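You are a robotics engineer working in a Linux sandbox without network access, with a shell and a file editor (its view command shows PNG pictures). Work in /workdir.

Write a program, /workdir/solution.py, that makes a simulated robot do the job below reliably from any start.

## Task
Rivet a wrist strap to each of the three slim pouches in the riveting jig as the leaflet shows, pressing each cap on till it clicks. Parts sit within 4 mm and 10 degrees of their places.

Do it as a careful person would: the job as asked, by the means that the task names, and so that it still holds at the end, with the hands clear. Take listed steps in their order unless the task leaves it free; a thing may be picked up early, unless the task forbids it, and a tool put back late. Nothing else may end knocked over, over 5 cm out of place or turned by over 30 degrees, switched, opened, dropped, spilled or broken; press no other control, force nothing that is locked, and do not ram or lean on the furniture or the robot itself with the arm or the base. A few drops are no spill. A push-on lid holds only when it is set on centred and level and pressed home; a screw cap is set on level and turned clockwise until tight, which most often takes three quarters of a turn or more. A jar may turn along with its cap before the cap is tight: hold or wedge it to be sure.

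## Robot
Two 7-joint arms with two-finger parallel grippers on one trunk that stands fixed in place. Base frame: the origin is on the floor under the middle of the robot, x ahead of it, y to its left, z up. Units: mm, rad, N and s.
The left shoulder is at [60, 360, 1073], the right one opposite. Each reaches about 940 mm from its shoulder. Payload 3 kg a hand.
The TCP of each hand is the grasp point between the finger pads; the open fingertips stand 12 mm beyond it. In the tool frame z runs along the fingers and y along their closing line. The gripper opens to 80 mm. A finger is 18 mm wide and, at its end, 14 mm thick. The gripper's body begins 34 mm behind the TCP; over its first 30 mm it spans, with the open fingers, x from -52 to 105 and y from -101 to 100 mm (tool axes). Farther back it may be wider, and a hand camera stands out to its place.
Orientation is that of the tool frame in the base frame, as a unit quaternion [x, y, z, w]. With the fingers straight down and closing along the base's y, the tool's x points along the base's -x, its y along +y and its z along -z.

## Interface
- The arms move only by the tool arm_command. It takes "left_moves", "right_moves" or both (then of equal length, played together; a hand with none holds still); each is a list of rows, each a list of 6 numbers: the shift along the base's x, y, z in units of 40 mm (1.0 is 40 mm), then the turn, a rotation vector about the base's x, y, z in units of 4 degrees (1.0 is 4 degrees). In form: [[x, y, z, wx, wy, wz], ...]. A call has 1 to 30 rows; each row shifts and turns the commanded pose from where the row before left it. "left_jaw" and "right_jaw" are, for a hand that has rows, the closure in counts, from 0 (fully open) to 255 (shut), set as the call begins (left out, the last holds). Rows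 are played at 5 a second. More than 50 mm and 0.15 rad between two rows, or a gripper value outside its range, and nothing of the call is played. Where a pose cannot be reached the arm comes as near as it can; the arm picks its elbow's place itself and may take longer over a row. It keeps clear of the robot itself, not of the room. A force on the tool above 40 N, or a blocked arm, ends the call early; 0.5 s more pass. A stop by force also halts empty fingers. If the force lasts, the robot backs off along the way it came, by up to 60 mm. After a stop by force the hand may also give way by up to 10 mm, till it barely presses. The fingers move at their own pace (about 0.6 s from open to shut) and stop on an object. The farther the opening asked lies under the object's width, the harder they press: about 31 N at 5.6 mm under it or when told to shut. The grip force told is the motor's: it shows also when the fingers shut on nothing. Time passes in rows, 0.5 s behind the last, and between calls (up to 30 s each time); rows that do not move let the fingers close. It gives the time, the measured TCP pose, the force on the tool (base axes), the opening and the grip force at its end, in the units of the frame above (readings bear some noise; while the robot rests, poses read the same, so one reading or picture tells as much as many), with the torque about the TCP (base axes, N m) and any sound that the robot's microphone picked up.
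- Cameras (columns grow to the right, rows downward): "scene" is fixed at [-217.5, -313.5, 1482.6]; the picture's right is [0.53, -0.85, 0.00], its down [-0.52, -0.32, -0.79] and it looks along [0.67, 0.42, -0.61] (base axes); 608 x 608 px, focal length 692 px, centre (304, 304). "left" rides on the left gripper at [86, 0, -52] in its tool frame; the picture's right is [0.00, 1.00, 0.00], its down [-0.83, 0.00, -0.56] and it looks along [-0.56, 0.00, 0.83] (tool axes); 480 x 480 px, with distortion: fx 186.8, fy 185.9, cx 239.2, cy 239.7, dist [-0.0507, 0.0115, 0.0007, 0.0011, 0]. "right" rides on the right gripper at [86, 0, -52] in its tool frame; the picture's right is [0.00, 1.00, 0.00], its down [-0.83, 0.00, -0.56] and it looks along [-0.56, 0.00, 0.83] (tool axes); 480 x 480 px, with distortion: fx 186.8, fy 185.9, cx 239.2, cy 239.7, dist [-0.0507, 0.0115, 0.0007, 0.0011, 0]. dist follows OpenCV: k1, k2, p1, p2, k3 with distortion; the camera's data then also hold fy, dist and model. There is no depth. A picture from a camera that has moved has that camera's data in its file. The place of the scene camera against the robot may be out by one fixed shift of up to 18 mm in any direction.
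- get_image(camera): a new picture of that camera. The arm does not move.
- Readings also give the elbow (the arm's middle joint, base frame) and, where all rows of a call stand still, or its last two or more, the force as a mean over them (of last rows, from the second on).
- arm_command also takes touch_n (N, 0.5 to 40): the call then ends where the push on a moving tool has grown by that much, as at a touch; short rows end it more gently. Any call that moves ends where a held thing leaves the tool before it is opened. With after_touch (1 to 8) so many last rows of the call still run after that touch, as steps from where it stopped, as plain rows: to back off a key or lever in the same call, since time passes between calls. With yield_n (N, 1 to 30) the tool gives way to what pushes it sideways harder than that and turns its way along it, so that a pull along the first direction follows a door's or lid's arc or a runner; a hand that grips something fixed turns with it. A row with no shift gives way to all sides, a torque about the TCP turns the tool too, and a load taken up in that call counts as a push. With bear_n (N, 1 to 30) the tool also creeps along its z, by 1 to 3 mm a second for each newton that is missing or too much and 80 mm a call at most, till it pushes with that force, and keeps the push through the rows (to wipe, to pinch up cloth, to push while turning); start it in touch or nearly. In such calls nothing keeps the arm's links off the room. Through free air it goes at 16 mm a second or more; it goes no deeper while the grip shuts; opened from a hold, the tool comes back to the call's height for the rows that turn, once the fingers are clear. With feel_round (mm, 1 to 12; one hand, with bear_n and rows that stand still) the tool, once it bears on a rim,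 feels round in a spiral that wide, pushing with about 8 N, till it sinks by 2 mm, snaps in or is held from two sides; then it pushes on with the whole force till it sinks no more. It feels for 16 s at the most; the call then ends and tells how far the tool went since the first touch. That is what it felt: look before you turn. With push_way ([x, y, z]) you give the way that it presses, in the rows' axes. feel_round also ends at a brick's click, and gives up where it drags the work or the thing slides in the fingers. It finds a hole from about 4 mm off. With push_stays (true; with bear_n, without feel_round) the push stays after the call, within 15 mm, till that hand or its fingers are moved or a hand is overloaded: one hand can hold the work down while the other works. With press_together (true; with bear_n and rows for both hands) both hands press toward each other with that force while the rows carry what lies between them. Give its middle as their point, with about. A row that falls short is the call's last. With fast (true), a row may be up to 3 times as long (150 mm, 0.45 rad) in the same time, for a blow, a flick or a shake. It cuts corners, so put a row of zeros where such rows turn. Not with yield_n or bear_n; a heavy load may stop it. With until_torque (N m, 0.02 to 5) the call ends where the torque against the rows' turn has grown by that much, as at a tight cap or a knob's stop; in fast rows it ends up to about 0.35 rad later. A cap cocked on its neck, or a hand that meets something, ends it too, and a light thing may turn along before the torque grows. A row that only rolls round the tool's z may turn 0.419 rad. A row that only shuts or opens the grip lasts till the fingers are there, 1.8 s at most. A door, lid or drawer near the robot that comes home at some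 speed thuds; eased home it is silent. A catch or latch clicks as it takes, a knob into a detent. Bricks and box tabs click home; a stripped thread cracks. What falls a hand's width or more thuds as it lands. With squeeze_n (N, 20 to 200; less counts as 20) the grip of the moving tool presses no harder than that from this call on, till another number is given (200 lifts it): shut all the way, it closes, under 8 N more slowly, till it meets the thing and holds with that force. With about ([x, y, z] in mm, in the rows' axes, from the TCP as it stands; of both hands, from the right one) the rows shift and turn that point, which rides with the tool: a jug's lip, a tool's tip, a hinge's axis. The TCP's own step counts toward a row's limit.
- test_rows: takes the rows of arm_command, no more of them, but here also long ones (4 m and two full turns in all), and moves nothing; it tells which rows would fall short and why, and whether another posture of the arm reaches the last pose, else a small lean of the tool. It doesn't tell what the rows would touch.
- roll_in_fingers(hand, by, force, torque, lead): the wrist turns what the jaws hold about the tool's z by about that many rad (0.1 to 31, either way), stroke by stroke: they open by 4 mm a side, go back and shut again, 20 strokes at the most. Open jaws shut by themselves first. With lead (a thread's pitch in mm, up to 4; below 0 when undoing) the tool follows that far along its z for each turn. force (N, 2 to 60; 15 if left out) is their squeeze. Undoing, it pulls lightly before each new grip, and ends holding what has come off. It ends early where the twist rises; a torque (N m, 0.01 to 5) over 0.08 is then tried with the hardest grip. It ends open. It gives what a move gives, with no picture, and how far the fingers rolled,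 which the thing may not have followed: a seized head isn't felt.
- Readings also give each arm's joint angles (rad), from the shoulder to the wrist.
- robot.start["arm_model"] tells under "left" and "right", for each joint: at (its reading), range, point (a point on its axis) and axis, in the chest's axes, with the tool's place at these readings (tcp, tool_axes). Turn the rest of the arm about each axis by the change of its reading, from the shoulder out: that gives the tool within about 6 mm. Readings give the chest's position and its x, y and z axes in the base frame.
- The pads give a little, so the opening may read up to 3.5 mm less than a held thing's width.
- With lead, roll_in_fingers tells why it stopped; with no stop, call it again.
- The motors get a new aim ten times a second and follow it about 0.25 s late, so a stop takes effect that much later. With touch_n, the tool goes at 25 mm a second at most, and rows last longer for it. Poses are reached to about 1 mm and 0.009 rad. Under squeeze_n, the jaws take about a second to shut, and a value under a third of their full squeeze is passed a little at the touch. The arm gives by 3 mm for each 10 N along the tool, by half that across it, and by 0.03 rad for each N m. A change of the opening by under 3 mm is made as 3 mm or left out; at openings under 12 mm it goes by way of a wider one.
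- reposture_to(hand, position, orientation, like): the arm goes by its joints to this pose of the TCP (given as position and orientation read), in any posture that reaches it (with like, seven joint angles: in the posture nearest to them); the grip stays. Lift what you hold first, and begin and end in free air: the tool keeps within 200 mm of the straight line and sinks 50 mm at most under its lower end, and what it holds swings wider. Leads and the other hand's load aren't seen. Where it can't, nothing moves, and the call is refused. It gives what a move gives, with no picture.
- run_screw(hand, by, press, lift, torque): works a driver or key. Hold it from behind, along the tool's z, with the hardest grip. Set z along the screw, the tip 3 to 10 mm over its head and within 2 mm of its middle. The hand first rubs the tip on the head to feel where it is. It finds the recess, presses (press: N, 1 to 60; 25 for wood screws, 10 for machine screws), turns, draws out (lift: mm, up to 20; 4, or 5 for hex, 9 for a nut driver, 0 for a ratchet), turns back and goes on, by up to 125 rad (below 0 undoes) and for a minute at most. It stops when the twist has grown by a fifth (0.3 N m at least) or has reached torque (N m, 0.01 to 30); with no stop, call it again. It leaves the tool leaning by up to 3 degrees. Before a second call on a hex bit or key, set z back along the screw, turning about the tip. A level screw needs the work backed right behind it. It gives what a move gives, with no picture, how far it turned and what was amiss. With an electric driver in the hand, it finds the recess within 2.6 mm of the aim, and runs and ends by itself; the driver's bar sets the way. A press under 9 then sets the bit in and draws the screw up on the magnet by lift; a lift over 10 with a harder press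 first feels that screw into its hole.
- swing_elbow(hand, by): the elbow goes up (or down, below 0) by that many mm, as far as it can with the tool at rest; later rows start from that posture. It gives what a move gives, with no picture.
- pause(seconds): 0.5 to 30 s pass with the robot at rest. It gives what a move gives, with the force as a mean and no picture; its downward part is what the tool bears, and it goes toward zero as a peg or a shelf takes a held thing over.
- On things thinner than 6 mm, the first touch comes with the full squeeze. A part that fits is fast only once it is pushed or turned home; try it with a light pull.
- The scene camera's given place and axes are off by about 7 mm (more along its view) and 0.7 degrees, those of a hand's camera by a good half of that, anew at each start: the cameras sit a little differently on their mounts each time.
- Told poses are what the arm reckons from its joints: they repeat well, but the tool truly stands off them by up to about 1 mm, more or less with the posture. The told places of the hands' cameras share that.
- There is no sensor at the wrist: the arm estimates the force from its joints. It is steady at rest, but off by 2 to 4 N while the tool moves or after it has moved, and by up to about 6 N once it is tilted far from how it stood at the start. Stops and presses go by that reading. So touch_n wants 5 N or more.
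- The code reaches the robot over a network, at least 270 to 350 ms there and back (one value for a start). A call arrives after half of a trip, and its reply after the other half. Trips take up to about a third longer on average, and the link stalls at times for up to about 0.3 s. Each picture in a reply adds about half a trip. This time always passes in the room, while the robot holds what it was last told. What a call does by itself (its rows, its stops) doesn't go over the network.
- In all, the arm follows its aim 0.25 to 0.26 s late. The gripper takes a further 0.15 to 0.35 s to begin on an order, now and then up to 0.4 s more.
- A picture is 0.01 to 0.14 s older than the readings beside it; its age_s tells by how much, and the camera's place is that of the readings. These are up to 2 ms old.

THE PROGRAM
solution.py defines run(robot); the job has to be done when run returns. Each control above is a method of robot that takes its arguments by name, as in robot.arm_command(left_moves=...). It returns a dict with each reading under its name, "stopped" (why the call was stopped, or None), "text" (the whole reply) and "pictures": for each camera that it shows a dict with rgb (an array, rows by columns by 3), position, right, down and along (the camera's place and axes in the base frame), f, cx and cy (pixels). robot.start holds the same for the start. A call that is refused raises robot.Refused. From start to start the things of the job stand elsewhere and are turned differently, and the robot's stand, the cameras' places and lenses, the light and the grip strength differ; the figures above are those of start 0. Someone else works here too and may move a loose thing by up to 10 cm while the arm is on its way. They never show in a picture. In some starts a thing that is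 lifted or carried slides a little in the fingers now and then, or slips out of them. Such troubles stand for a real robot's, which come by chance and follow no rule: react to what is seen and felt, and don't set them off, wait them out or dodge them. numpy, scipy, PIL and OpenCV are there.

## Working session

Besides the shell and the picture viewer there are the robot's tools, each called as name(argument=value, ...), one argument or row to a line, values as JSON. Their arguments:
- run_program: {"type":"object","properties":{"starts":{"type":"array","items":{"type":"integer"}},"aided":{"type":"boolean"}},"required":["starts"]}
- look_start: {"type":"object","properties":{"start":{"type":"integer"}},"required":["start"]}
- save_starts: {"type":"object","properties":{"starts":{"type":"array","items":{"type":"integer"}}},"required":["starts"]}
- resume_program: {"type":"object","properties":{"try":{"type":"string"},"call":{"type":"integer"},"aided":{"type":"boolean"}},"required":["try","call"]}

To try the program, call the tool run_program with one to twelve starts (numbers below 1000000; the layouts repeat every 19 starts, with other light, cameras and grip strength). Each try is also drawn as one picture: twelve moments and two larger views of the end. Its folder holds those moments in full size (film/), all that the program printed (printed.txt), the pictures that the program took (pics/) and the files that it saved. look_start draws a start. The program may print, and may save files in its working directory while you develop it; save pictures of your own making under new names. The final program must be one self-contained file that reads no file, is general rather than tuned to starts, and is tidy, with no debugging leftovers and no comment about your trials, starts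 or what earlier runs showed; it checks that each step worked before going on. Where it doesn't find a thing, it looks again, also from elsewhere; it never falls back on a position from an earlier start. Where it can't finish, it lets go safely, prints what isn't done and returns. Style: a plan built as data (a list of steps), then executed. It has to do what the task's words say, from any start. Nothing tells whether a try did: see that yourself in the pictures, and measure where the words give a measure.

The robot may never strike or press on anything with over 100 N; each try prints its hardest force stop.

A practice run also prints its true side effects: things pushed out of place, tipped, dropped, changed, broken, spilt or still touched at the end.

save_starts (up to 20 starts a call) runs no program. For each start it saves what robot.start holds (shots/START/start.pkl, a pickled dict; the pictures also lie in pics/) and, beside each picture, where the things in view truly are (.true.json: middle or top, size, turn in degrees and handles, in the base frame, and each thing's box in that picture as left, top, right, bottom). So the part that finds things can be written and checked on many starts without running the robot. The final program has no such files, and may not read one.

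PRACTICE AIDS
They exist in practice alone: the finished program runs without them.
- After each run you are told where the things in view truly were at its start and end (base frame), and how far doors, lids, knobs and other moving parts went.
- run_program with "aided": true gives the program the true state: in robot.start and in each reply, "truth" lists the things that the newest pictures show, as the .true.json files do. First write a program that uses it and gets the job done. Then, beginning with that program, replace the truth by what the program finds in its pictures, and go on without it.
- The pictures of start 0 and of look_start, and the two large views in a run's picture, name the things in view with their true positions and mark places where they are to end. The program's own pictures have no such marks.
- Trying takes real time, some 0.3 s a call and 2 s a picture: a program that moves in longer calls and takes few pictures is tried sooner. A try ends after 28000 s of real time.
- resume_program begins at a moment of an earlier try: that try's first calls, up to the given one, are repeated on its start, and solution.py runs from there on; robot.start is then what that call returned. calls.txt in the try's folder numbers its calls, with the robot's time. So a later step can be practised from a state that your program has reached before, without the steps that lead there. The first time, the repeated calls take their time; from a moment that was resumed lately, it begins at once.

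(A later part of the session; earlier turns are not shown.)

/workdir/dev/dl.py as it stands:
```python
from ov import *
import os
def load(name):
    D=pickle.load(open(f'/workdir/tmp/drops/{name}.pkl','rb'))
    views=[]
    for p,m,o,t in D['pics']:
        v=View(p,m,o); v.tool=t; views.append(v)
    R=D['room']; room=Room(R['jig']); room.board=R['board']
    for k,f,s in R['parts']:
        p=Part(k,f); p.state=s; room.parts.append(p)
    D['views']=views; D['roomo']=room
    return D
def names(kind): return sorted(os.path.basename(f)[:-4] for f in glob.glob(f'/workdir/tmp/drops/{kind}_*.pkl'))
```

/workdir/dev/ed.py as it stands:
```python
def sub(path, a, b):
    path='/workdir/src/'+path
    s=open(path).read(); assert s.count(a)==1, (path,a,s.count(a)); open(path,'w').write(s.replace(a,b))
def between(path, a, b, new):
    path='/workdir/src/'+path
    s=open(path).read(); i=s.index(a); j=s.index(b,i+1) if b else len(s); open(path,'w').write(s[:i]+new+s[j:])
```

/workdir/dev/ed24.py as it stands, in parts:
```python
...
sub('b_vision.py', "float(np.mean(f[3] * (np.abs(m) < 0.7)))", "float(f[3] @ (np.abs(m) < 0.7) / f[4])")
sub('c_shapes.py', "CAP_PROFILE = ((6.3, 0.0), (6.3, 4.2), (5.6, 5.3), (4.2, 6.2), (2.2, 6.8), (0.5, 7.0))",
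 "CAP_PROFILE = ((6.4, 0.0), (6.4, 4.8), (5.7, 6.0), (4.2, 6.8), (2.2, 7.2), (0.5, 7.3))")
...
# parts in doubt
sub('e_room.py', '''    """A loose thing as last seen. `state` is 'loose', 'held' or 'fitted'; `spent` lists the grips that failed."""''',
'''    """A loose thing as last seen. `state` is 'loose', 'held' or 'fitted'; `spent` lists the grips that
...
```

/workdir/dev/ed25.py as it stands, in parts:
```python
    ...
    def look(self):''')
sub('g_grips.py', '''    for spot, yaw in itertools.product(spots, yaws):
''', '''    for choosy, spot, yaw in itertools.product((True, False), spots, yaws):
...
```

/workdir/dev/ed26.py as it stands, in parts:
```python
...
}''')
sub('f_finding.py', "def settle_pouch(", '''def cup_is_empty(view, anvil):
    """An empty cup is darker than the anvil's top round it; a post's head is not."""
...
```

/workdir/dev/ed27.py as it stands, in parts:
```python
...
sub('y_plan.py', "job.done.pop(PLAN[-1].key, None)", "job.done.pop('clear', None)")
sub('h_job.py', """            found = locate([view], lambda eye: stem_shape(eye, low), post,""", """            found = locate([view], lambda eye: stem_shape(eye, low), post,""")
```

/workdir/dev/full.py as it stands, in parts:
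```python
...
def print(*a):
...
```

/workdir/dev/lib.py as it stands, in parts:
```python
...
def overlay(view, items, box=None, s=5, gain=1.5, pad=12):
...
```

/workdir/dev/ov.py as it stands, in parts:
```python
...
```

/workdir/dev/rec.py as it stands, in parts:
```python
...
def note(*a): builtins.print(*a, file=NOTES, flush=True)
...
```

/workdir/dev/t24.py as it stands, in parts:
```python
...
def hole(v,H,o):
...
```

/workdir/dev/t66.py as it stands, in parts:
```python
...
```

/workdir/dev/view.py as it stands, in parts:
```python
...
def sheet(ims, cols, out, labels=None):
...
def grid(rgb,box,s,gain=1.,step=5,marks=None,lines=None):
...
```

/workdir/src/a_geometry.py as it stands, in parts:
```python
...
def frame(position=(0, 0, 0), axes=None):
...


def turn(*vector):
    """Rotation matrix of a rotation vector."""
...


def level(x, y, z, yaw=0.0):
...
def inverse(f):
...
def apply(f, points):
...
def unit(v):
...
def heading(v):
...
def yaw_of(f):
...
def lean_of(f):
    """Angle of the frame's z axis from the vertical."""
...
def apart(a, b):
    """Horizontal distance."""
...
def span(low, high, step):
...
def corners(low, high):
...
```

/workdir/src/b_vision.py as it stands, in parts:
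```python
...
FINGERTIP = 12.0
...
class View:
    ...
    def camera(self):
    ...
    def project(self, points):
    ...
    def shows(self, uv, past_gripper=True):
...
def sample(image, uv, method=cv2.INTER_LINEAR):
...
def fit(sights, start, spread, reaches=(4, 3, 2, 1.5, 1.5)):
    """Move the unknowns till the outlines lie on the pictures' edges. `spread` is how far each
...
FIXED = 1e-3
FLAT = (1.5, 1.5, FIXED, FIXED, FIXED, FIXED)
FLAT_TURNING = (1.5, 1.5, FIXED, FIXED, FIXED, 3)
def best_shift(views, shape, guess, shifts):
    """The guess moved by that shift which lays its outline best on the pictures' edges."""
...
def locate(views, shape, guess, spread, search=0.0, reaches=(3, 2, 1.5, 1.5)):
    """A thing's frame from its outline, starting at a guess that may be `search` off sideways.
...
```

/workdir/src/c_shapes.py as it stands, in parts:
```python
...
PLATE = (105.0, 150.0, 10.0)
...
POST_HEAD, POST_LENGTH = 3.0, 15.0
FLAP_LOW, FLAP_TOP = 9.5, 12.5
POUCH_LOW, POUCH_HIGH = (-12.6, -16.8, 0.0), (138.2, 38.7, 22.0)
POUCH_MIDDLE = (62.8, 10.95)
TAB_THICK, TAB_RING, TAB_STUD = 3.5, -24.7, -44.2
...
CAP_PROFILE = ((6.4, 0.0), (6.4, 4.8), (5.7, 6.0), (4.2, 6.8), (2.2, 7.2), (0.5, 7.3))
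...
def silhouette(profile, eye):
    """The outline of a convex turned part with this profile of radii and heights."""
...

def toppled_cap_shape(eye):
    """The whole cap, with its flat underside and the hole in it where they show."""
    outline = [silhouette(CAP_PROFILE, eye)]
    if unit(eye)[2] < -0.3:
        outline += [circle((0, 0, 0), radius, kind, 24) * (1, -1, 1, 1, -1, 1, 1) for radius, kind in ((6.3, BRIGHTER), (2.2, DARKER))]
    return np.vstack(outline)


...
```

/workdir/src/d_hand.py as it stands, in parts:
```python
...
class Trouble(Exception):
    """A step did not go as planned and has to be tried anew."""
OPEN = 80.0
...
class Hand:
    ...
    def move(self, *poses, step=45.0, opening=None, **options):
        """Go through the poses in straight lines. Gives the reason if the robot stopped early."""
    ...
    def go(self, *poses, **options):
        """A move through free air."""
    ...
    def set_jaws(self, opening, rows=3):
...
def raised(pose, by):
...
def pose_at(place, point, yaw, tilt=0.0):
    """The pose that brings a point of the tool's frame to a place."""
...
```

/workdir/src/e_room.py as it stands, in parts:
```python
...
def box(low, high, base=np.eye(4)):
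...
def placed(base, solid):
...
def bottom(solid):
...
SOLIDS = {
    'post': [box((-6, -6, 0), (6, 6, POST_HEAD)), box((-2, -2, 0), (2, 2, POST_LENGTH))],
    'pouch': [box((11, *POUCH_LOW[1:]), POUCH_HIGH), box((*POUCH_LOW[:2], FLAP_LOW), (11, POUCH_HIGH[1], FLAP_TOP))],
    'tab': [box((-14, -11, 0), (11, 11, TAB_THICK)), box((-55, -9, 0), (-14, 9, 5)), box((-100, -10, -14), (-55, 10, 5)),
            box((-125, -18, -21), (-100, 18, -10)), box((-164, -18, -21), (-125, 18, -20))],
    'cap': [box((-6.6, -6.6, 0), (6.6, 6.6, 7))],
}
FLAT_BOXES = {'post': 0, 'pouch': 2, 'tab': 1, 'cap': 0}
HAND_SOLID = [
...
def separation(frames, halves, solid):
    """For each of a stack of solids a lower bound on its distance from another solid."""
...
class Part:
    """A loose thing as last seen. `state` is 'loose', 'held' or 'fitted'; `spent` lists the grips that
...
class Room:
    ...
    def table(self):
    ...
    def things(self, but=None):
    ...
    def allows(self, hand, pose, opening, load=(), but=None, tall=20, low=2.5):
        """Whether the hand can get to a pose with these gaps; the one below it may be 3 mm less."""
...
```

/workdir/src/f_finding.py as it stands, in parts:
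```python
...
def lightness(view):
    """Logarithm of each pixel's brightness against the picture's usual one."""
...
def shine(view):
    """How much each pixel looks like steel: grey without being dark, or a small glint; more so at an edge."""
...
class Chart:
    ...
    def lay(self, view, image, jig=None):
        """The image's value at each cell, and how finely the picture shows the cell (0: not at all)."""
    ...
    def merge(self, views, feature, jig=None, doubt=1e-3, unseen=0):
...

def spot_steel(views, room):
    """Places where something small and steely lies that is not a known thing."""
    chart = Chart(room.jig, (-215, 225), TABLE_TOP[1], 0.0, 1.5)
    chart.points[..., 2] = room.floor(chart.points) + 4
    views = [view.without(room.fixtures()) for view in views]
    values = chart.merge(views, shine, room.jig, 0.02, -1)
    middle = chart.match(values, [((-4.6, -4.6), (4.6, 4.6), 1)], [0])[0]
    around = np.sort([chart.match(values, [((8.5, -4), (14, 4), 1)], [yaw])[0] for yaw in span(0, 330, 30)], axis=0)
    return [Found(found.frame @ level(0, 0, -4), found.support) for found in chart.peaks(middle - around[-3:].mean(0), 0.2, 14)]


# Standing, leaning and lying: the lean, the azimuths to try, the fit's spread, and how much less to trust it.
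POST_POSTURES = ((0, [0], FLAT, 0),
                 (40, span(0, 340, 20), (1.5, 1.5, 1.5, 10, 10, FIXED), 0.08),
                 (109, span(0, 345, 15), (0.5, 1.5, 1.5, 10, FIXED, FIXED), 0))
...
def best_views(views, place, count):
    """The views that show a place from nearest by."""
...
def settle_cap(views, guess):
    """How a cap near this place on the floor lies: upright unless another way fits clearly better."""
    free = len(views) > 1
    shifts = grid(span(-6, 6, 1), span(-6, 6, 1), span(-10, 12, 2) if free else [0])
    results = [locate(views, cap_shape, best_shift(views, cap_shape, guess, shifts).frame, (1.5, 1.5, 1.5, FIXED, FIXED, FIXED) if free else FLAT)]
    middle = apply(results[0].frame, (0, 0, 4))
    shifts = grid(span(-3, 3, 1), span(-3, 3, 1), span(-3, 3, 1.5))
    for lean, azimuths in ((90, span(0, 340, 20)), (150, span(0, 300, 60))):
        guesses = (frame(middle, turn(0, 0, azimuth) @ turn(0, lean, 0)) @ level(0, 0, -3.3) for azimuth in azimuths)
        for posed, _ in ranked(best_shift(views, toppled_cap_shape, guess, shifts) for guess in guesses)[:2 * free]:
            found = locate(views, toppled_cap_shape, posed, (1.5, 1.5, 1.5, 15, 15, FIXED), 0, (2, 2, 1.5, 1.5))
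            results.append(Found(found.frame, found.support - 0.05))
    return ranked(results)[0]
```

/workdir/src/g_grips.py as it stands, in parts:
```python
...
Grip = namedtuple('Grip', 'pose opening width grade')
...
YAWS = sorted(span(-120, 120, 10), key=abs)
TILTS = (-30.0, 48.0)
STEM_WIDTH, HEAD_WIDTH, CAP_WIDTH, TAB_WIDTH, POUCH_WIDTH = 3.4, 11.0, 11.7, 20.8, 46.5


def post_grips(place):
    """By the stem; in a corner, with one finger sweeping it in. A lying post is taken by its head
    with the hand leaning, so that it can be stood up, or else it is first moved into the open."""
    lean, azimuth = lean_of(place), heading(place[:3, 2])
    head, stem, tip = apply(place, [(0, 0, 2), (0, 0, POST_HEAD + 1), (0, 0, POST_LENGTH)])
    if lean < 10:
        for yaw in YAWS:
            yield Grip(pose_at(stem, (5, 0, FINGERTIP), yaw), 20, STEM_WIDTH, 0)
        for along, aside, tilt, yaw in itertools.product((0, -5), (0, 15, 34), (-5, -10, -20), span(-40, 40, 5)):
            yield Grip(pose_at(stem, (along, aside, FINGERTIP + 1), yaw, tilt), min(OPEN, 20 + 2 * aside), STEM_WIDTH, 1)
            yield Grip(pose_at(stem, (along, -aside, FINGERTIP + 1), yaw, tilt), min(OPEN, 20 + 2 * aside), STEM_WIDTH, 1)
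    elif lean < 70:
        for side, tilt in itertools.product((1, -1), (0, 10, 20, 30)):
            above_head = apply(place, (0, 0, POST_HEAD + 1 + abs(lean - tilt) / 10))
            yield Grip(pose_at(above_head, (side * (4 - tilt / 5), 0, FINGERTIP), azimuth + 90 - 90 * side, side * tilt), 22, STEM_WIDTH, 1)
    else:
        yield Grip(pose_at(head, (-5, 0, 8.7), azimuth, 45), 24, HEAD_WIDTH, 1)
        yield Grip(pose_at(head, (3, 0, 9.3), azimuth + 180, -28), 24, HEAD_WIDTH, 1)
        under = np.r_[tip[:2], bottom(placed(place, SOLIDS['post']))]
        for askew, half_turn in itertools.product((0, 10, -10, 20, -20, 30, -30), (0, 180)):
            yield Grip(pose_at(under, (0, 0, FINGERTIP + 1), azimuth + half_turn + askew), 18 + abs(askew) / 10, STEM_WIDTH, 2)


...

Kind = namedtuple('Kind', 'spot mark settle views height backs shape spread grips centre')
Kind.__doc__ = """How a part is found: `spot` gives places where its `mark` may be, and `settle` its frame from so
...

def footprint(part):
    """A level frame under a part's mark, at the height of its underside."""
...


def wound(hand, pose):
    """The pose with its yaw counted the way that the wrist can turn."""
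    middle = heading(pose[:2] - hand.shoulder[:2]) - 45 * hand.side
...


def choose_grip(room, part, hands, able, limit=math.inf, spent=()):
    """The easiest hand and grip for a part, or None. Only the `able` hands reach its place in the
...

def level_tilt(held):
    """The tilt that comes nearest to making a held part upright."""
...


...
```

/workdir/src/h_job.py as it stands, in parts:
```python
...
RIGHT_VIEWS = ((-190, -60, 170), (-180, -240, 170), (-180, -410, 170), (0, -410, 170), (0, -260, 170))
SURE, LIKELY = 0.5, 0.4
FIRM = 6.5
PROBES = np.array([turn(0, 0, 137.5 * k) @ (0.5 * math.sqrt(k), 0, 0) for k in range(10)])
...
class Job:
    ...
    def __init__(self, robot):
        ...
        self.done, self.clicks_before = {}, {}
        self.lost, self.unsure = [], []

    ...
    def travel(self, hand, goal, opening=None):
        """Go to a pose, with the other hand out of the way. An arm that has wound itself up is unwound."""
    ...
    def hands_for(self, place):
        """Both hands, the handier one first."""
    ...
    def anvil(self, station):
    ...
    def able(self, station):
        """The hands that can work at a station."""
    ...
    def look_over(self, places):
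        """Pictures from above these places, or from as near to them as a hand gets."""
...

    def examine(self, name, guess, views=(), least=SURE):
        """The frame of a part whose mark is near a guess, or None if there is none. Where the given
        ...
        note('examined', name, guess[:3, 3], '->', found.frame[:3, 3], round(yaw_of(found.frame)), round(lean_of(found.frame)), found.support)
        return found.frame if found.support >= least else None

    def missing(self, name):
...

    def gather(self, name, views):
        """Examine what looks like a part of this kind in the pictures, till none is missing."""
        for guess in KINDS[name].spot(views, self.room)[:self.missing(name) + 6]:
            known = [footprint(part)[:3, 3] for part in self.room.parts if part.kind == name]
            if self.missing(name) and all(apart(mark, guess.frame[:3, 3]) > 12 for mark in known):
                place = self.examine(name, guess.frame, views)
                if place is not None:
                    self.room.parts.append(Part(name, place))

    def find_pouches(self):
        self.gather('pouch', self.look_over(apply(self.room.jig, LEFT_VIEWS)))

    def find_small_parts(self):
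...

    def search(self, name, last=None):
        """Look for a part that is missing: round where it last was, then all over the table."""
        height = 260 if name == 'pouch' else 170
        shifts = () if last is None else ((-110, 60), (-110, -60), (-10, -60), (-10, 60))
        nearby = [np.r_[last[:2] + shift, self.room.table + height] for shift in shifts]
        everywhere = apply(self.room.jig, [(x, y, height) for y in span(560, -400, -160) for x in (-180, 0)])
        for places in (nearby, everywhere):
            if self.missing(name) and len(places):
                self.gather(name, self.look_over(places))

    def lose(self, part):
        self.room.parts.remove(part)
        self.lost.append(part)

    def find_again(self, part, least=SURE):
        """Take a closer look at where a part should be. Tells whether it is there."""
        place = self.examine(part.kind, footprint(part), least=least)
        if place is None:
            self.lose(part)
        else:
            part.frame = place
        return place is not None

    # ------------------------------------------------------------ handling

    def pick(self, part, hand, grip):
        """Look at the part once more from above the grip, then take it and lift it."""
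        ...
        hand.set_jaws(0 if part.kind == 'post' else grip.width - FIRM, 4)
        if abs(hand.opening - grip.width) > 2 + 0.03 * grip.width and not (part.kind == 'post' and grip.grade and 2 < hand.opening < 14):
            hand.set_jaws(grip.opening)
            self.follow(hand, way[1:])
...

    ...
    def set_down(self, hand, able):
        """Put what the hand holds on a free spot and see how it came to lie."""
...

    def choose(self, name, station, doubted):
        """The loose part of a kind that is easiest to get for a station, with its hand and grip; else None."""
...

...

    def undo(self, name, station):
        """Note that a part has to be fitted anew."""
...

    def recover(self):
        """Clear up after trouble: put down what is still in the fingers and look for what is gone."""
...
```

View /workdir/tmp/a.png

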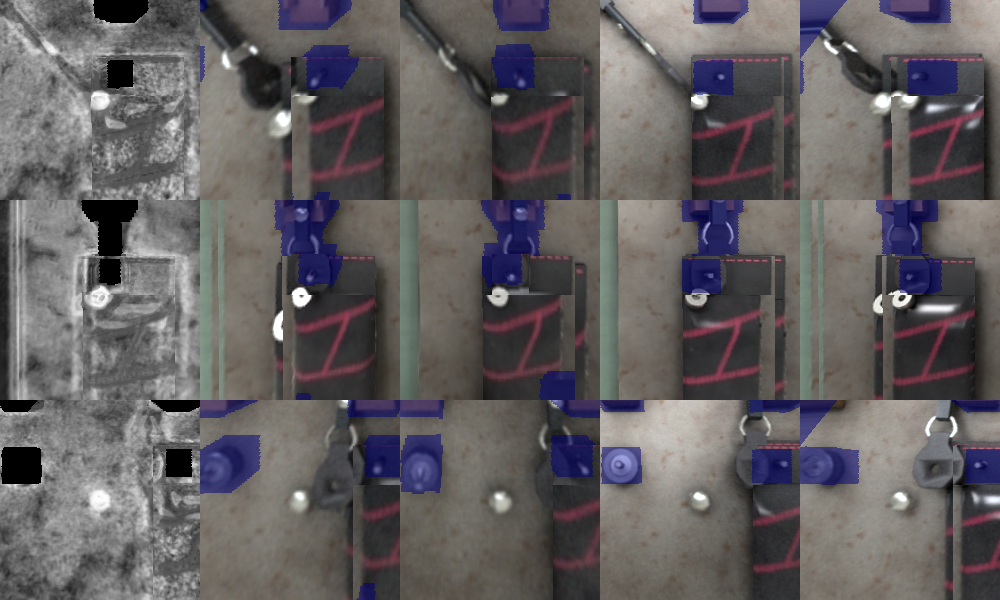

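```bash
cd /workdir/dev; cat > t68.py <<'E'
from dl import *
import view as V
from PIL import ImageDraw
c=[]
for n in names('pouch')+names('tab')+names('cap'):
    D=load(n); room=D['roomo']
    for p in room.parts:
        if p.kind=='pouch' and p.state!='held':
            for v in D['views']:
                e=apply(inverse(p.frame),v.camera[:3,3]); m=apply(p.frame,(30,10,10))
                if v.shows(v.project(apply(p.frame,corners((-12,-17,0),(70,39,22))))).all():
                    c.append((abs(unit(e-(30,10,10))[1])-np.linalg.norm(e)/1200,n,v,p))
c.sort(key=lambda r:-r[0]); ims=[]
for s,n,v,p in c[:9:3]:
    e=apply(inverse(p.frame),v.camera[:3,3]); print(n,e)
    y=POUCH_HIGH[1] if e[1]>0 else POUCH_LOW[1]
    xs=np.arange(-20,150,0.14); zs=np.arange(50,-5,-0.14); X,Z=np.meshgrid(xs,zs)
    for yy in (10.95,):
        im=Image.fromarray(np.clip(2*sample(v.rgb,v.project(apply(p.frame,np.stack([X,np.full_like(X,yy),Z-22],-1))),cv2.INTER_CUBIC),0,255).astype(np.uint8)); d=ImageDraw.Draw(im)
        for x in range(-20,150,10): d.text(((x+20)/0.14,2),f'|{x}',fill=(255,255,0))
        ims.append(im)
    uv=v.project(apply(p.frame,(60,10,10)))
    ims[-1]=V.grid(v.rgb,(int(uv[0]-60),int(uv[1]-70),int(uv[0]+60),int(uv[1]+70)),4,2,0)
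sheet(ims,3,'a.png')
E
python t68.py
```

```text
cap_83_739 [  -3.35 -289.65   97.73]
tab_82_270 [  34.02 -156.26  112.6 ]
tab_85_394 [  19.97 -160.23  123.22]
```

View /workdir/tmp/a.png

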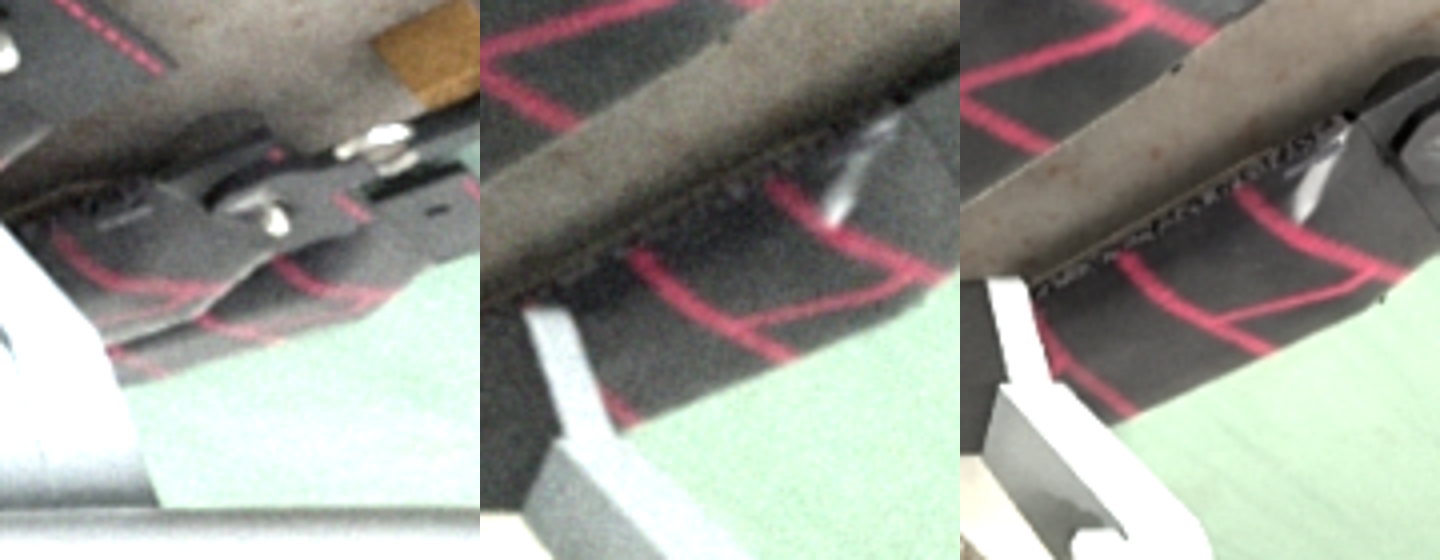

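```bash
cd /workdir/dev; python - <<'E'
from ed import *
sub('e_room.py',"""    'pouch': [box((11, *POUCH_LOW[1:]), POUCH_HIGH), box((*POUCH_LOW[:2], FLAP_LOW), (11, POUCH_HIGH[1], FLAP_TOP))],
""","""    'pouch': [box((x, POUCH_LOW[1], POUCH_HIGH[2] - top), (end, POUCH_HIGH[1], top))
              for x, end, top in ((25, POUCH_HIGH[0], POUCH_HIGH[2]), (POUCH_LOW[0], 14, FLAP_TOP), (14, 25, 17))],
""")
sub('e_room.py',"'pouch': 2, 'tab': 1","'pouch': 3, 'tab': 1")
sub('f_finding.py','''def spot_steel(views, room):''','''def spot_steel(views, room, feature=shine):''')
sub('f_finding.py','''values = chart.merge(views, shine, room.jig, 0.02, -1)''','''values = chart.merge(views, feature, room.jig, 0.02, -1)''')
sub('f_finding.py','''

# Standing, leaning''','''

def spot_caps(views, room):
    return spot_steel(views, room, lambda view: shine(view) + lightness(view))


# Standing, leaning''')
sub('f_finding.py',"((90, span(0, 340, 20)), (150, span(0, 300, 60)))","((0, [0]), (90, span(0, 340, 20)), (150, span(0, 300, 60)))")

between('g_grips.py','def post_grips','Kind = namedtuple','''def righting_grips(middle, azimuth, width):
    """Across a small round part that leans toward an azimuth, with the hand leaning so that it can stand it up."""
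    yield Grip(pose_at(middle, (-5, 0, 8.7), azimuth, 45), 24, width, 1)
    yield Grip(pose_at(middle, (3, 0, 9.3), azimuth + 180, -28), 24, width, 1)


def post_grips(place):
    """By the stem; in a corner, with one finger sweeping it in. A lying post is stood up, or else first moved into the open."""
    lean, azimuth = lean_of(place), heading(place[:3, 2])
    head, stem, tip = apply(place, [(0, 0, 2), (0, 0, POST_HEAD + 1), (0, 0, POST_LENGTH)])
    if lean < 10:
        for yaw in YAWS:
            yield Grip(pose_at(stem, (5, 0, FINGERTIP), yaw), 20, STEM_WIDTH, 0)
        for along, aside, tilt, yaw in itertools.product((0, -5), (0, 15, -15, 34, -34), (-5, -10, -20), span(-40, 40, 5)):
            yield Grip(pose_at(stem, (along, aside, FINGERTIP + 1), yaw, tilt), min(OPEN, 20 + 2 * abs(aside)), STEM_WIDTH, 1)
    elif lean < 70:
        for side, tilt in itertools.product((1, -1), (0, 10, 20, 30)):
            above_head = apply(place, (0, 0, POST_HEAD + 1 + abs(lean - tilt) / 10))
            yield Grip(pose_at(above_head, (side * (4 - tilt / 5), 0, FINGERTIP), azimuth + 90 - 90 * side, side * tilt), 22, STEM_WIDTH, 1)
    else:
        yield from righting_grips(head, azimuth, HEAD_WIDTH)
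        under = np.r_[tip[:2], bottom(placed(place, SOLIDS['post']))]
        for askew, half_turn in itertools.product((0, 10, -10, 20, -20, 30, -30), (0, 180)):
            yield Grip(pose_at(under, (0, 0, FINGERTIP + 1), azimuth + half_turn + askew), 18 + abs(askew) / 10, STEM_WIDTH, 2)


def pouch_grips(place):
    """Across the body; for the jig, from the flap's end, where the camera sees the hole."""
    for height, tilt, along, half_turn in itertools.product((15, 19), (0, -20, 20, 40), (55, 75, 95, 35, 115, 25), (0, 180)):
        pose = pose_at(apply(place, (along, POUCH_MIDDLE[1], height + abs(tilt) / 15)), (0, 0, 0), yaw_of(place) + half_turn, tilt)
        yield Grip(pose, 53 + height, POUCH_WIDTH, int((height, tilt, along, half_turn) != (15, 0, 55, 0) or lean_of(place) > 0))


def tab_grips(place):
    """Across the head; where there is no room for that, askew or by the ring or the band."""
    for (along, askew, width), spare, half_turn in itertools.product(TAB_HOLDS, (11, 6.5), (0, 180)):
        pose = pose_at(apply(place, (along, 0, 0)), (0, 0, FINGERTIP + 0.6), yaw_of(place) + askew + half_turn)
        yield Grip(pose, width + 17.5 - spare, width, int((along, askew, half_turn) != (-1, 0, 0) or lean_of(place) > 0))


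def cap_grips(place):
    """By its rim. A toppled cap is stood up, in two goes if it lies on its dome, or else first moved into the open."""
    lean, azimuth, middle = lean_of(place), heading(place[:3, 2]), apply(place, (0, 0, 2.4))
    if lean < 50:
        for tilt, rise, yaw in itertools.product((0, -15), (0, 2), YAWS):
            pose = pose_at(place[:3, 3], (0, 0, FINGERTIP + 0.8 + rise - tilt / 8), yaw, tilt)
            yield Grip(pose, 26 + rise, CAP_WIDTH, int(any((tilt, rise, lean))))
    else:
        for yaw in (azimuth, azimuth + 180) if lean < 125 else span(0, 345, 15):
            yield from righting_grips(middle, yaw, CAP_WIDTH) if lean >= 125 or yaw == azimuth else ()
            yield Grip(pose_at(middle, (0, 0, FINGERTIP - 3), yaw), 24, CAP_WIDTH, 2)


''')
sub('g_grips.py',"spare, half_turn in itertools.product(TAB_HOLDS, (11, 6.5), (0, 180))","spare, half_turn in itertools.product(TAB_HOLDS, (11, 6.5), (0, 180))")
sub('g_grips.py',"width + 17.5 - spare","width + spare")
sub('g_grips.py',"""STEM_WIDTH, HEAD_WIDTH, CAP_WIDTH, TAB_WIDTH, POUCH_WIDTH = 3.4, 11.0, 11.7, 20.8, 46.5
""","""STEM_WIDTH, HEAD_WIDTH, CAP_WIDTH, POUCH_WIDTH = 3.4, 11.0, 11.7, 46.5
# Where along a tab it can be held, how far askew, and its width there.
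TAB_HOLDS = ((-1, 0, 20.8), (6, 0, 20.8), (-8, 0, 20.8), (-1, 36, 22), (-1, -36, 22), (TAB_RING, 0, 17), (TAB_STUD, 0, 7.5))
""")
between('g_grips.py','Kind = namedtuple','def footprint','''Kind = namedtuple('Kind', 'spot mark settle views height backs least shape spread grips centre')
Kind.__doc__ = """How a part is found: `spot` gives places where its `mark` may be, and `settle` its frame from so
many `views`, taken from this `height` and these distances, at `least` with this support. How it is measured from
nearby: its `shape` and the `spread` of the fit. How it is taken: its `grips`, which bring its `centre` midway
between the fingers."""
NEAR_FIRST, FAR_FIRST = (15, 70, 110, 150), (70, 100, 45, 150, 15)
KINDS = {
    'post': Kind(spot_steel, (0, 0, 4), settle_post, 3, 105, NEAR_FIRST, 0.5, post_shape, FLAT, post_grips, (0, 0, 8)),
    'pouch': Kind(spot_pouches, (*POUCH_MIDDLE, 0), settle_pouch, 2, 150, FAR_FIRST, 0.5,
                  pouch_shape, FLAT_TURNING, pouch_grips, (*POUCH_MIDDLE, 0)),
    'tab': Kind(spot_tabs, (TAB_STUD, 0, 0), settle_tab, 2, 120, NEAR_FIRST, 0.32, lying_tab_shape, FLAT_TURNING, tab_grips, (0, 0, 0)),
    'cap': Kind(spot_caps, (0, 0, 2.4), settle_cap, 3, 105, NEAR_FIRST, 0.6, cap_shape, FLAT, cap_grips, (0, 0, 2.4)),
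}


''')
sub('g_grips.py','''def wound(hand''','''def lay(room, part, place):
    """Note where a part was seen. If it lies nearly level, or nearly on the floor, it is taken to do so exactly."""
    part.frame = place
    if lean_of(place) < (12 if part.kind == 'cap' else 5):
        middle = apply(place, (*KINDS[part.kind].centre[:2], 0))
        floor = float(room.floor(middle, part))
        part.frame = level(*place[:2, 3], floor if -3.5 < middle[2] - floor < 2.5 else middle[2], yaw_of(place))


def wound(hand''')
sub('g_grips.py','''def level_tilt(held):''','''def choose_slide(room, part, hands, able):
    """For a part that has no room round it: a hand, a pose with the shut fingers on its top, and
    a shift that slides it to where it can be taken; else None."""
    start, others = part.frame, room.things(but=part)
    frames, halves = (np.array(column) for column in zip(*placed(level(0, 0, 2) @ start, SOLIDS[part.kind][:2])))
    top = np.r_[apply(start, KINDS[part.kind].centre)[:2], frames[0, 2, 3] + halves[0, 2] - 2]
    for distance, azimuth in itertools.product((15, 30, 50), yaw_of(start) + span(0, 330, 30)):
        shift = np.r_[turn(0, 0, azimuth)[:2, 0] * distance, 0, 0, 0]
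        gaps = separation(np.array([frame(share * shift[:3]) @ frames for share in span(0, 1, 0.2)]), halves, others)
        part.frame = frame(shift[:3]) @ start
        better = gaps.min() > min(gaps[0] - 0.5, 0) and choose_grip(room, part, hands, able)
        part.frame = start
        for hand, yaw, ahead in itertools.product(hands, (0, 90, -90, 180), (0, 4, 8)) if better else ():
            pose = wound(hand, pose_at(top + ahead * unit(shift[:3]), (0, 0, FINGERTIP), yaw_of(start) + yaw))
            if all(room.allows(hand, pose + share * shift, 0, (), part, tall=5, low=1) for share in (0, 0.5, 1)):
                return hand, pose, shift
    return None


def level_tilt(held):''')

# job
sub('h_job.py','SURE, LIKELY = 0.5, 0.4\n','LIKELY = 0.4\nSWEEPS = 3\n')
sub('h_job.py','self.lost, self.unsure = [], []','self.lost, self.unsure, self.sweeps = [], [], Counter()')
sub('h_job.py','def examine(self, name, guess, views=(), least=SURE):','def examine(self, name, guess, views=(), least=None):')
sub('h_job.py','return found.frame if found.support >= least else None','return found.frame if found.support >= (least or kind.least) else None')
between('h_job.py','    def gather(','    def find_pouches','''    def gather(self, name, views):
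        """Examine what looks like a part of this kind in the pictures, till none is missing."""
        def is_new(mark):
            return all(apart(mark, footprint(part)[:3, 3]) > 8 for part in self.room.parts if part.kind == name)

        for guess, _ in KINDS[name].spot(views, self.room)[:self.missing(name) + 6]:
            place = self.examine(name, guess, views) if self.missing(name) and is_new(guess[:3, 3]) else None
            if place is not None and is_new(apply(place, KINDS[name].mark)):
                self.room.parts.append(Part(name, place))
                lay(self.room, self.room.parts[-1], place)

''')
between('h_job.py','    def search(','    # ------------------------------------------------------------ handling','''    def search(self, name, last=None):
        """Look for a part that is missing: round where it last was, then all over the table."""
        height = 260 if name == 'pouch' else 170
        if self.missing(name) and last is not None:
            shifts = ((-110, 60), (-110, -60), (-10, -60), (-10, 60))
            self.gather(name, self.look_over(np.r_[last[:2] + shift, self.room.table + height] for shift in shifts))
        if self.missing(name) and self.sweeps[name] < SWEEPS:
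            self.sweeps[name] += 1
            self.gather(name, self.look_over(apply(self.room.jig, [(x, y, height) for y in span(560, -400, -160) for x in (-180, 0)])))

    def lose(self, part):
        self.room.parts.remove(part)
        self.lost.append(part)

    def find_again(self, part, least=None):
        """Take a closer look at where a part should be. Tells whether it is there."""
        place = self.examine(part.kind, footprint(part), least=least)
        if place is None:
            self.lose(part)
        else:
            lay(self.room, part, place)
        return place is not None

''')
sub('h_job.py',"""        if abs(hand.opening - grip.width) > 2 + 0.03 * grip.width and not (part.kind == 'post' and grip.grade and 2 < hand.opening < 14):
""","""        if abs(hand.opening - grip.width) > 2 + 0.03 * grip.width and not (grip.grade and max(2, grip.width - 4.5) < hand.opening < grip.width + 10):
""")
between('h_job.py','    def choose(','    def undo(','''    def slide(self, part, hand, pose, shift):
        """Press on a part with the shut fingers and draw it along."""
        part.spent.append((hand, pose))
        self.travel(hand, raised(pose, 10), 0)
        hand.set_jaws(0)
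        hand.move(raised(pose, -8), step=1.5, touch_n=5)
        hand.move(hand.pose + shift, step=3, bear_n=7)
        hand.go(raised(hand.pose, 20), step=8)
        part.frame = frame(shift[:3]) @ part.frame
        self.find_again(part)

    def loose(self, name, station, doubted=False):
        """The loose parts of a kind, the nearest to a station first; if some lie on the jig, only these."""
        parts = [part for part in self.room.parts if (part.kind, part.state, part.doubted) == (name, 'loose', doubted)]
        in_the_way = [part for part in parts if (np.abs(apply(inverse(self.room.jig), part.position)[:2]) < PLATE[:2]).all()]
        return sorted(in_the_way or parts, key=lambda part: apart(part.position, self.anvil(station)[:3, 3]))

    def choose(self, parts, station):
        """The part that is easiest to get for a station, with its hand and grip; else None."""
        for limit, part in itertools.product((5, 15, math.inf), parts):
            choice = choose_grip(self.room, part, self.hands_for(part.position), self.able(station), limit, part.spent)
            if choice:
                return (part, *choice)
        return None

    def make_room(self, part, station):
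        """Slide a part that cannot be taken where it lies, or else doubt it."""
        choice = part.kind != 'post' and len(part.spent) < 3 and choose_slide(self.room, part, self.hands_for(part.position), self.able(station))
        note('slide', part.kind, part.position, choice and choice[1:])
        if choice:
            self.slide(part, *choice)
        else:
            part.doubted = True

    def fetch(self, name, station):
        """Get a part of this kind into a hand, gripped as the jig needs it."""
        for _ in range(8):
            self.recover()
            if not self.loose(name, station):
                self.search(name)
            parts = self.loose(name, station)
            choice = self.choose(parts or self.loose(name, station, True), station)
            if choice:
                part, hand, grip = choice
                note('grip', name, part.position, hand.name, grip)
                self.pick(part, hand, grip)
                if grip.grade == 0:
                    return hand
                self.set_down(hand, self.able(station))
            elif parts:
                self.make_room(parts[0], station)
            else:
                break
        raise Trouble(f'no {name} can be got at')

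''')
E
python t66.py 2>&1 | head -15
```

```text
cap_83_739 [(2, 0.42), (105, 0.38), (222, 0.35), (254, 0.29)] 0.6 [-0.4 -0.7  0.4] -88 lean 0 0 0.71 0.4 [97, 120, 123]
cap_83_764 [(177, 0.66), (2, 0.47), (405, 0.47), (433, 0.39)] 0.5 [ 0.8  0.2 -5.1] -95 lean 0 23 0.56 0.4 [138, 167, 179]
cap_84_294 [(2, 0.97), (390, 0.53), (410, 0.47), (393, 0.43)] 0.5 [-0.2  0.2 -0.9] -93 lean 0 0 0.73 0.4 [130, 132, 156]
cap_84_315 [(159, 0.43), (190, 0.42), (1, 0.41), (123, 0.36)] 0.5 [ 0.4 -0.5  0.3] 176 lean 144 144 0.73 0.4 [109, 128, 152]
tab_81_223 [(22, 0.65)] 4.4 [ 0.7 -0.4  0.1] 1 lean 2 1 0.59 0.9 [129, 146]
tab_81_250 [(20, 0.53)] 4.8 [ 0.3 -0.5  1. ] -1 lean 16 16 0.51 0.9 [135, 165]
tab_82_270 [(22, 0.74), (170, 0.34), (143, 0.26)] 4.4 [0.1 0.1 0.6] -1 lean 1 0 0.71 0.9 [164, 165]
tab_82_388 [(21, 0.35), (41, 0.26)] 4.7 [ 0.9 -1.  -0.3] -4 lean 6 5 0.35 1.4 [153, 158]
tab_82_504 [(132, 0.73), (21, 0.58), (203, 0.27)] 4.8 [ 1.  -0.3 -0.7] 0 lean 1 1 0.56 1.2 [156, 169]
tab_83_265 [(22, 0.71)] 5.1 [ 0.4 -0.   0.9] 0 lean 2 2 0.72 0.8 [157, 184]
tab_83_390 [(21, 0.5)] 5.4 [ 0.9 -0.5  0.6] 0 lean 4 4 0.53 1.5 [151, 163]
tab_85_287 [(22, 0.81), (213, 0.27), (187, 0.27)] 4.7 [ 0.4 -0.5  0.8] 0 lean 1 0 0.74 1.0 [162, 166]
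tab_85_394 [(45, 0.71), (22, 0.61)] 4.8 [-0.  -0.   0.8] 0 lean 2 2 0.62 1.2 [129, 144]
tab_86_213 [(22, 0.63), (139, 0.27)] 5.4 [ 0.2 -0.5 -1.4] 0 lean 8 14 0.42 0.9 [167, 191]
tab_86_338 [(152, 0.58), (22, 0.42)] 5.6 [ 0.1 -0.1  1.6] 1 lean 5 4 0.48 1.5 [151, 158]
```

```bash
cd /workdir/dev; cat > t69.py <<'E'
from dl import *
import lib
ims=[];lab=[]
_l=lib.locate
for n in sys.argv[1:] or names('cap'):
    D=load(n); room=D['roomo']; t=sorted(D['truth'],key=lambda t:apart(t['centre'],D['at']))[0]; c=np.array(t['centre'],float)
    room.parts=[p for p in room.parts if p.state!='held']
    sp=spot_caps(D['views'][:4],room); print(n,t['tilt'],[(round(apart(f.frame[:3,3],c)),round(f.support,2)) for f in sp[:5]])
    g=min(sp,key=lambda f:apart(f.frame[:3,3],c)).frame
    vs=best_views(D['views'],c,3); R=[]
    def loc(views,shape,*a):
        f=_l(views,shape,*a); R.append((f,shape)); return f
    lib.locate=loc; settle_cap(vs,g)
    print('   ',g[2,3]-c[2],[((apply(f.frame,(0,0,3.65))-c).round(1).tolist(),round(lean_of(f.frame)),round(f.support,2)) for f,s in R])
    for f,s in R[:2]:
        for v in vs:
            pl=inverse(v.camera)@f.frame; ims.append(overlay(v,[(s(inverse(pl)[:3,3]),pl)],None,200,1.2,8)); lab.append(n)
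sheet(ims,6,'a.png',lab)
E
python t69.py
```

```text
cap_83_739 0 [(2, 0.57), (105, 0.33), (113, 0.32), (120, 0.31), (124, 0.3)]
    -3.4776395050317888 [([-0.4, -0.7, 0.4], 0, 0.71), ([1.2, 1.0, -1.8], 14, 0.58), ([-0.9, -0.8, -0.5], 87, 0.49), ([0.9, 0.6, -2.8], 91, 0.56), ([-1.3, -0.8, 0.7], 154, 0.28), ([-0.7, 0.6, -2.3], 159, 0.46)]
cap_83_764 23 [(2, 0.79), (177, 0.7), (223, 0.56), (405, 0.47), (433, 0.38)]
    -1.4776395050317888 [([0.8, 0.2, -5.1], 0, 0.56), ([1.6, -0.1, -1.2], 17, 0.55), ([1.7, 1.0, -0.5], 99, 0.37), ([0.4, -0.5, -1.2], 81, 0.53), ([1.7, 0.7, -3.1], 158, 0.33), ([0.7, 2.5, -2.8], 152, 0.34)]
cap_84_294 0 [(1, 1.16), (392, 0.63), (393, 0.43), (411, 0.41), (368, 0.27)]
    -3.7873834405083926 [([-0.3, 0.2, -0.8], 0, 0.74), ([0.2, 0.2, -0.8], 9, 0.63), ([2.2, 0.4, -4.7], 91, 0.57), ([2.0, 0.2, -4.8], 92, 0.56), ([1.4, 0.7, -2.6], 142, 0.34), ([-1.0, -0.0, -1.9], 168, 0.51)]
cap_84_315 144 [(1, 0.78), (159, 0.41), (160, 0.37), (123, 0.33), (191, 0.28)]
    -6.28736991352514 [([-2.5, -1.2, 3.9], 0, 0.63), ([-0.7, -0.7, 1.7], 8, 0.59), ([-1.9, -3.1, 5.8], 83, 0.55), ([-2.2, -2.7, 4.9], 81, 0.5), ([0.4, -0.5, 0.4], 144, 0.77), ([0.3, -0.4, 0.3], 145, 0.78)]
```

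View /workdir/tmp/a.png

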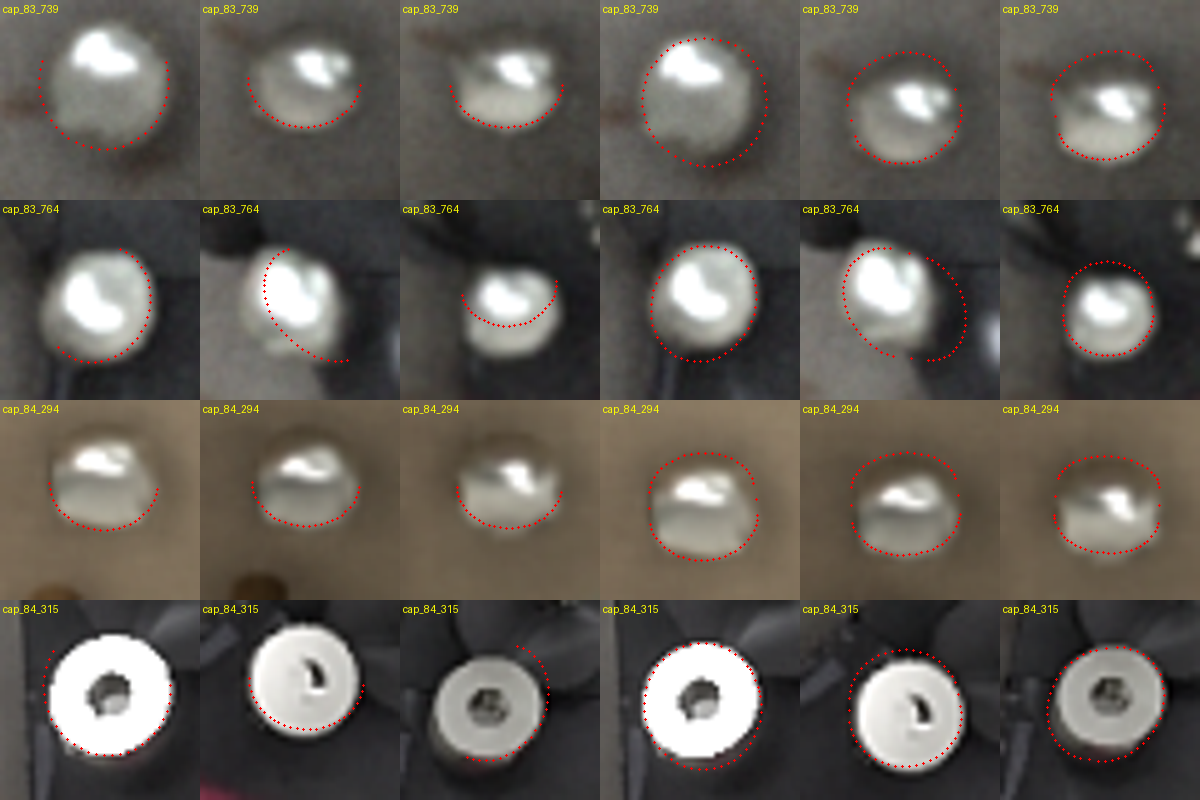

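```bash
cd /workdir/dev; python - <<'E'
from ed import *
sub('c_shapes.py','''def toppled_cap_shape''','''def dome_shape(eye):
    """The part of the cap that mirrors the ceiling; its wall mirrors the floor."""
    return silhouette(((6.15, 5.2), *CAP_PROFILE[2:]), eye)


def toppled_cap_shape''')
sub('f_finding.py',"locate(views, cap_shape, best_shift(views, cap_shape, guess, shifts).frame, (1.5, 1.5, 1.5, FIXED, FIXED, FIXED) if free else FLAT)]",
"locate(views, dome_shape, best_shift(views, dome_shape, guess, shifts).frame, (1.5, 1.5, 1.5, 3, 3, FIXED) if free else FLAT)]")
sub('f_finding.py',"((0, [0]), (90, span(0, 340, 20)),","((90, span(0, 340, 20)),")
between('g_grips.py','''    else:
        for yaw in (azimuth, azimuth + 180) if lean < 125''','''Kind = namedtuple''','''    else:
        for yaw in [azimuth] if lean < 150 else span(0, 345, 15):
            yield from righting_grips(middle, yaw, CAP_WIDTH)
        for yaw in azimuth + span(0, 270, 90):
            yield Grip(pose_at(middle, (0, 0, FINGERTIP - 3.5), yaw), 24, CAP_WIDTH, 2)


''')
E
python t69.py
```

```text
cap_83_739 0 [(2, 0.57), (105, 0.33), (113, 0.32), (120, 0.31), (124, 0.3)]
    -3.4776395050317888 [([0.7, 0.2, -0.8], 3, 0.63), ([-0.3, -0.1, -1.4], 87, 0.51), ([1.0, 0.7, -3.0], 90, 0.57), ([-0.9, -2.1, 3.3], 143, 0.43), ([0.0, 0.7, -2.8], 165, 0.44)]
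cap_83_764 23 [(2, 0.79), (177, 0.7), (223, 0.56), (405, 0.47), (433, 0.38)]
    -1.4776395050317888 [([0.7, -0.1, -0.5], 6, 0.64), ([0.2, -0.8, -0.9], 81, 0.51), ([1.7, 0.9, 0.3], 102, 0.42), ([1.5, 0.2, -2.1], 164, 0.39), ([0.7, 0.8, -3.6], 146, 0.32)]
cap_84_294 0 [(1, 1.16), (392, 0.63), (393, 0.43), (411, 0.41), (368, 0.27)]
    -3.7873834405083926 [([-0.3, 0.2, -0.5], 4, 0.79), ([2.3, 0.5, -4.8], 91, 0.58), ([2.0, 0.0, -4.8], 93, 0.56), ([-2.2, 1.5, 2.5], 141, 0.56), ([-1.0, 0.0, -1.9], 167, 0.51)]
cap_84_315 144 [(1, 0.78), (159, 0.41), (160, 0.37), (123, 0.33), (191, 0.28)]
    -6.28736991352514 [([-1.4, -0.9, 1.8], 10, 0.64), ([-2.6, -1.9, 3.7], 76, 0.61), ([-0.3, 0.3, -1.4], 88, 0.55), ([0.4, -0.5, 0.3], 144, 0.77), ([0.2, -0.3, 0.3], 146, 0.8)]
```

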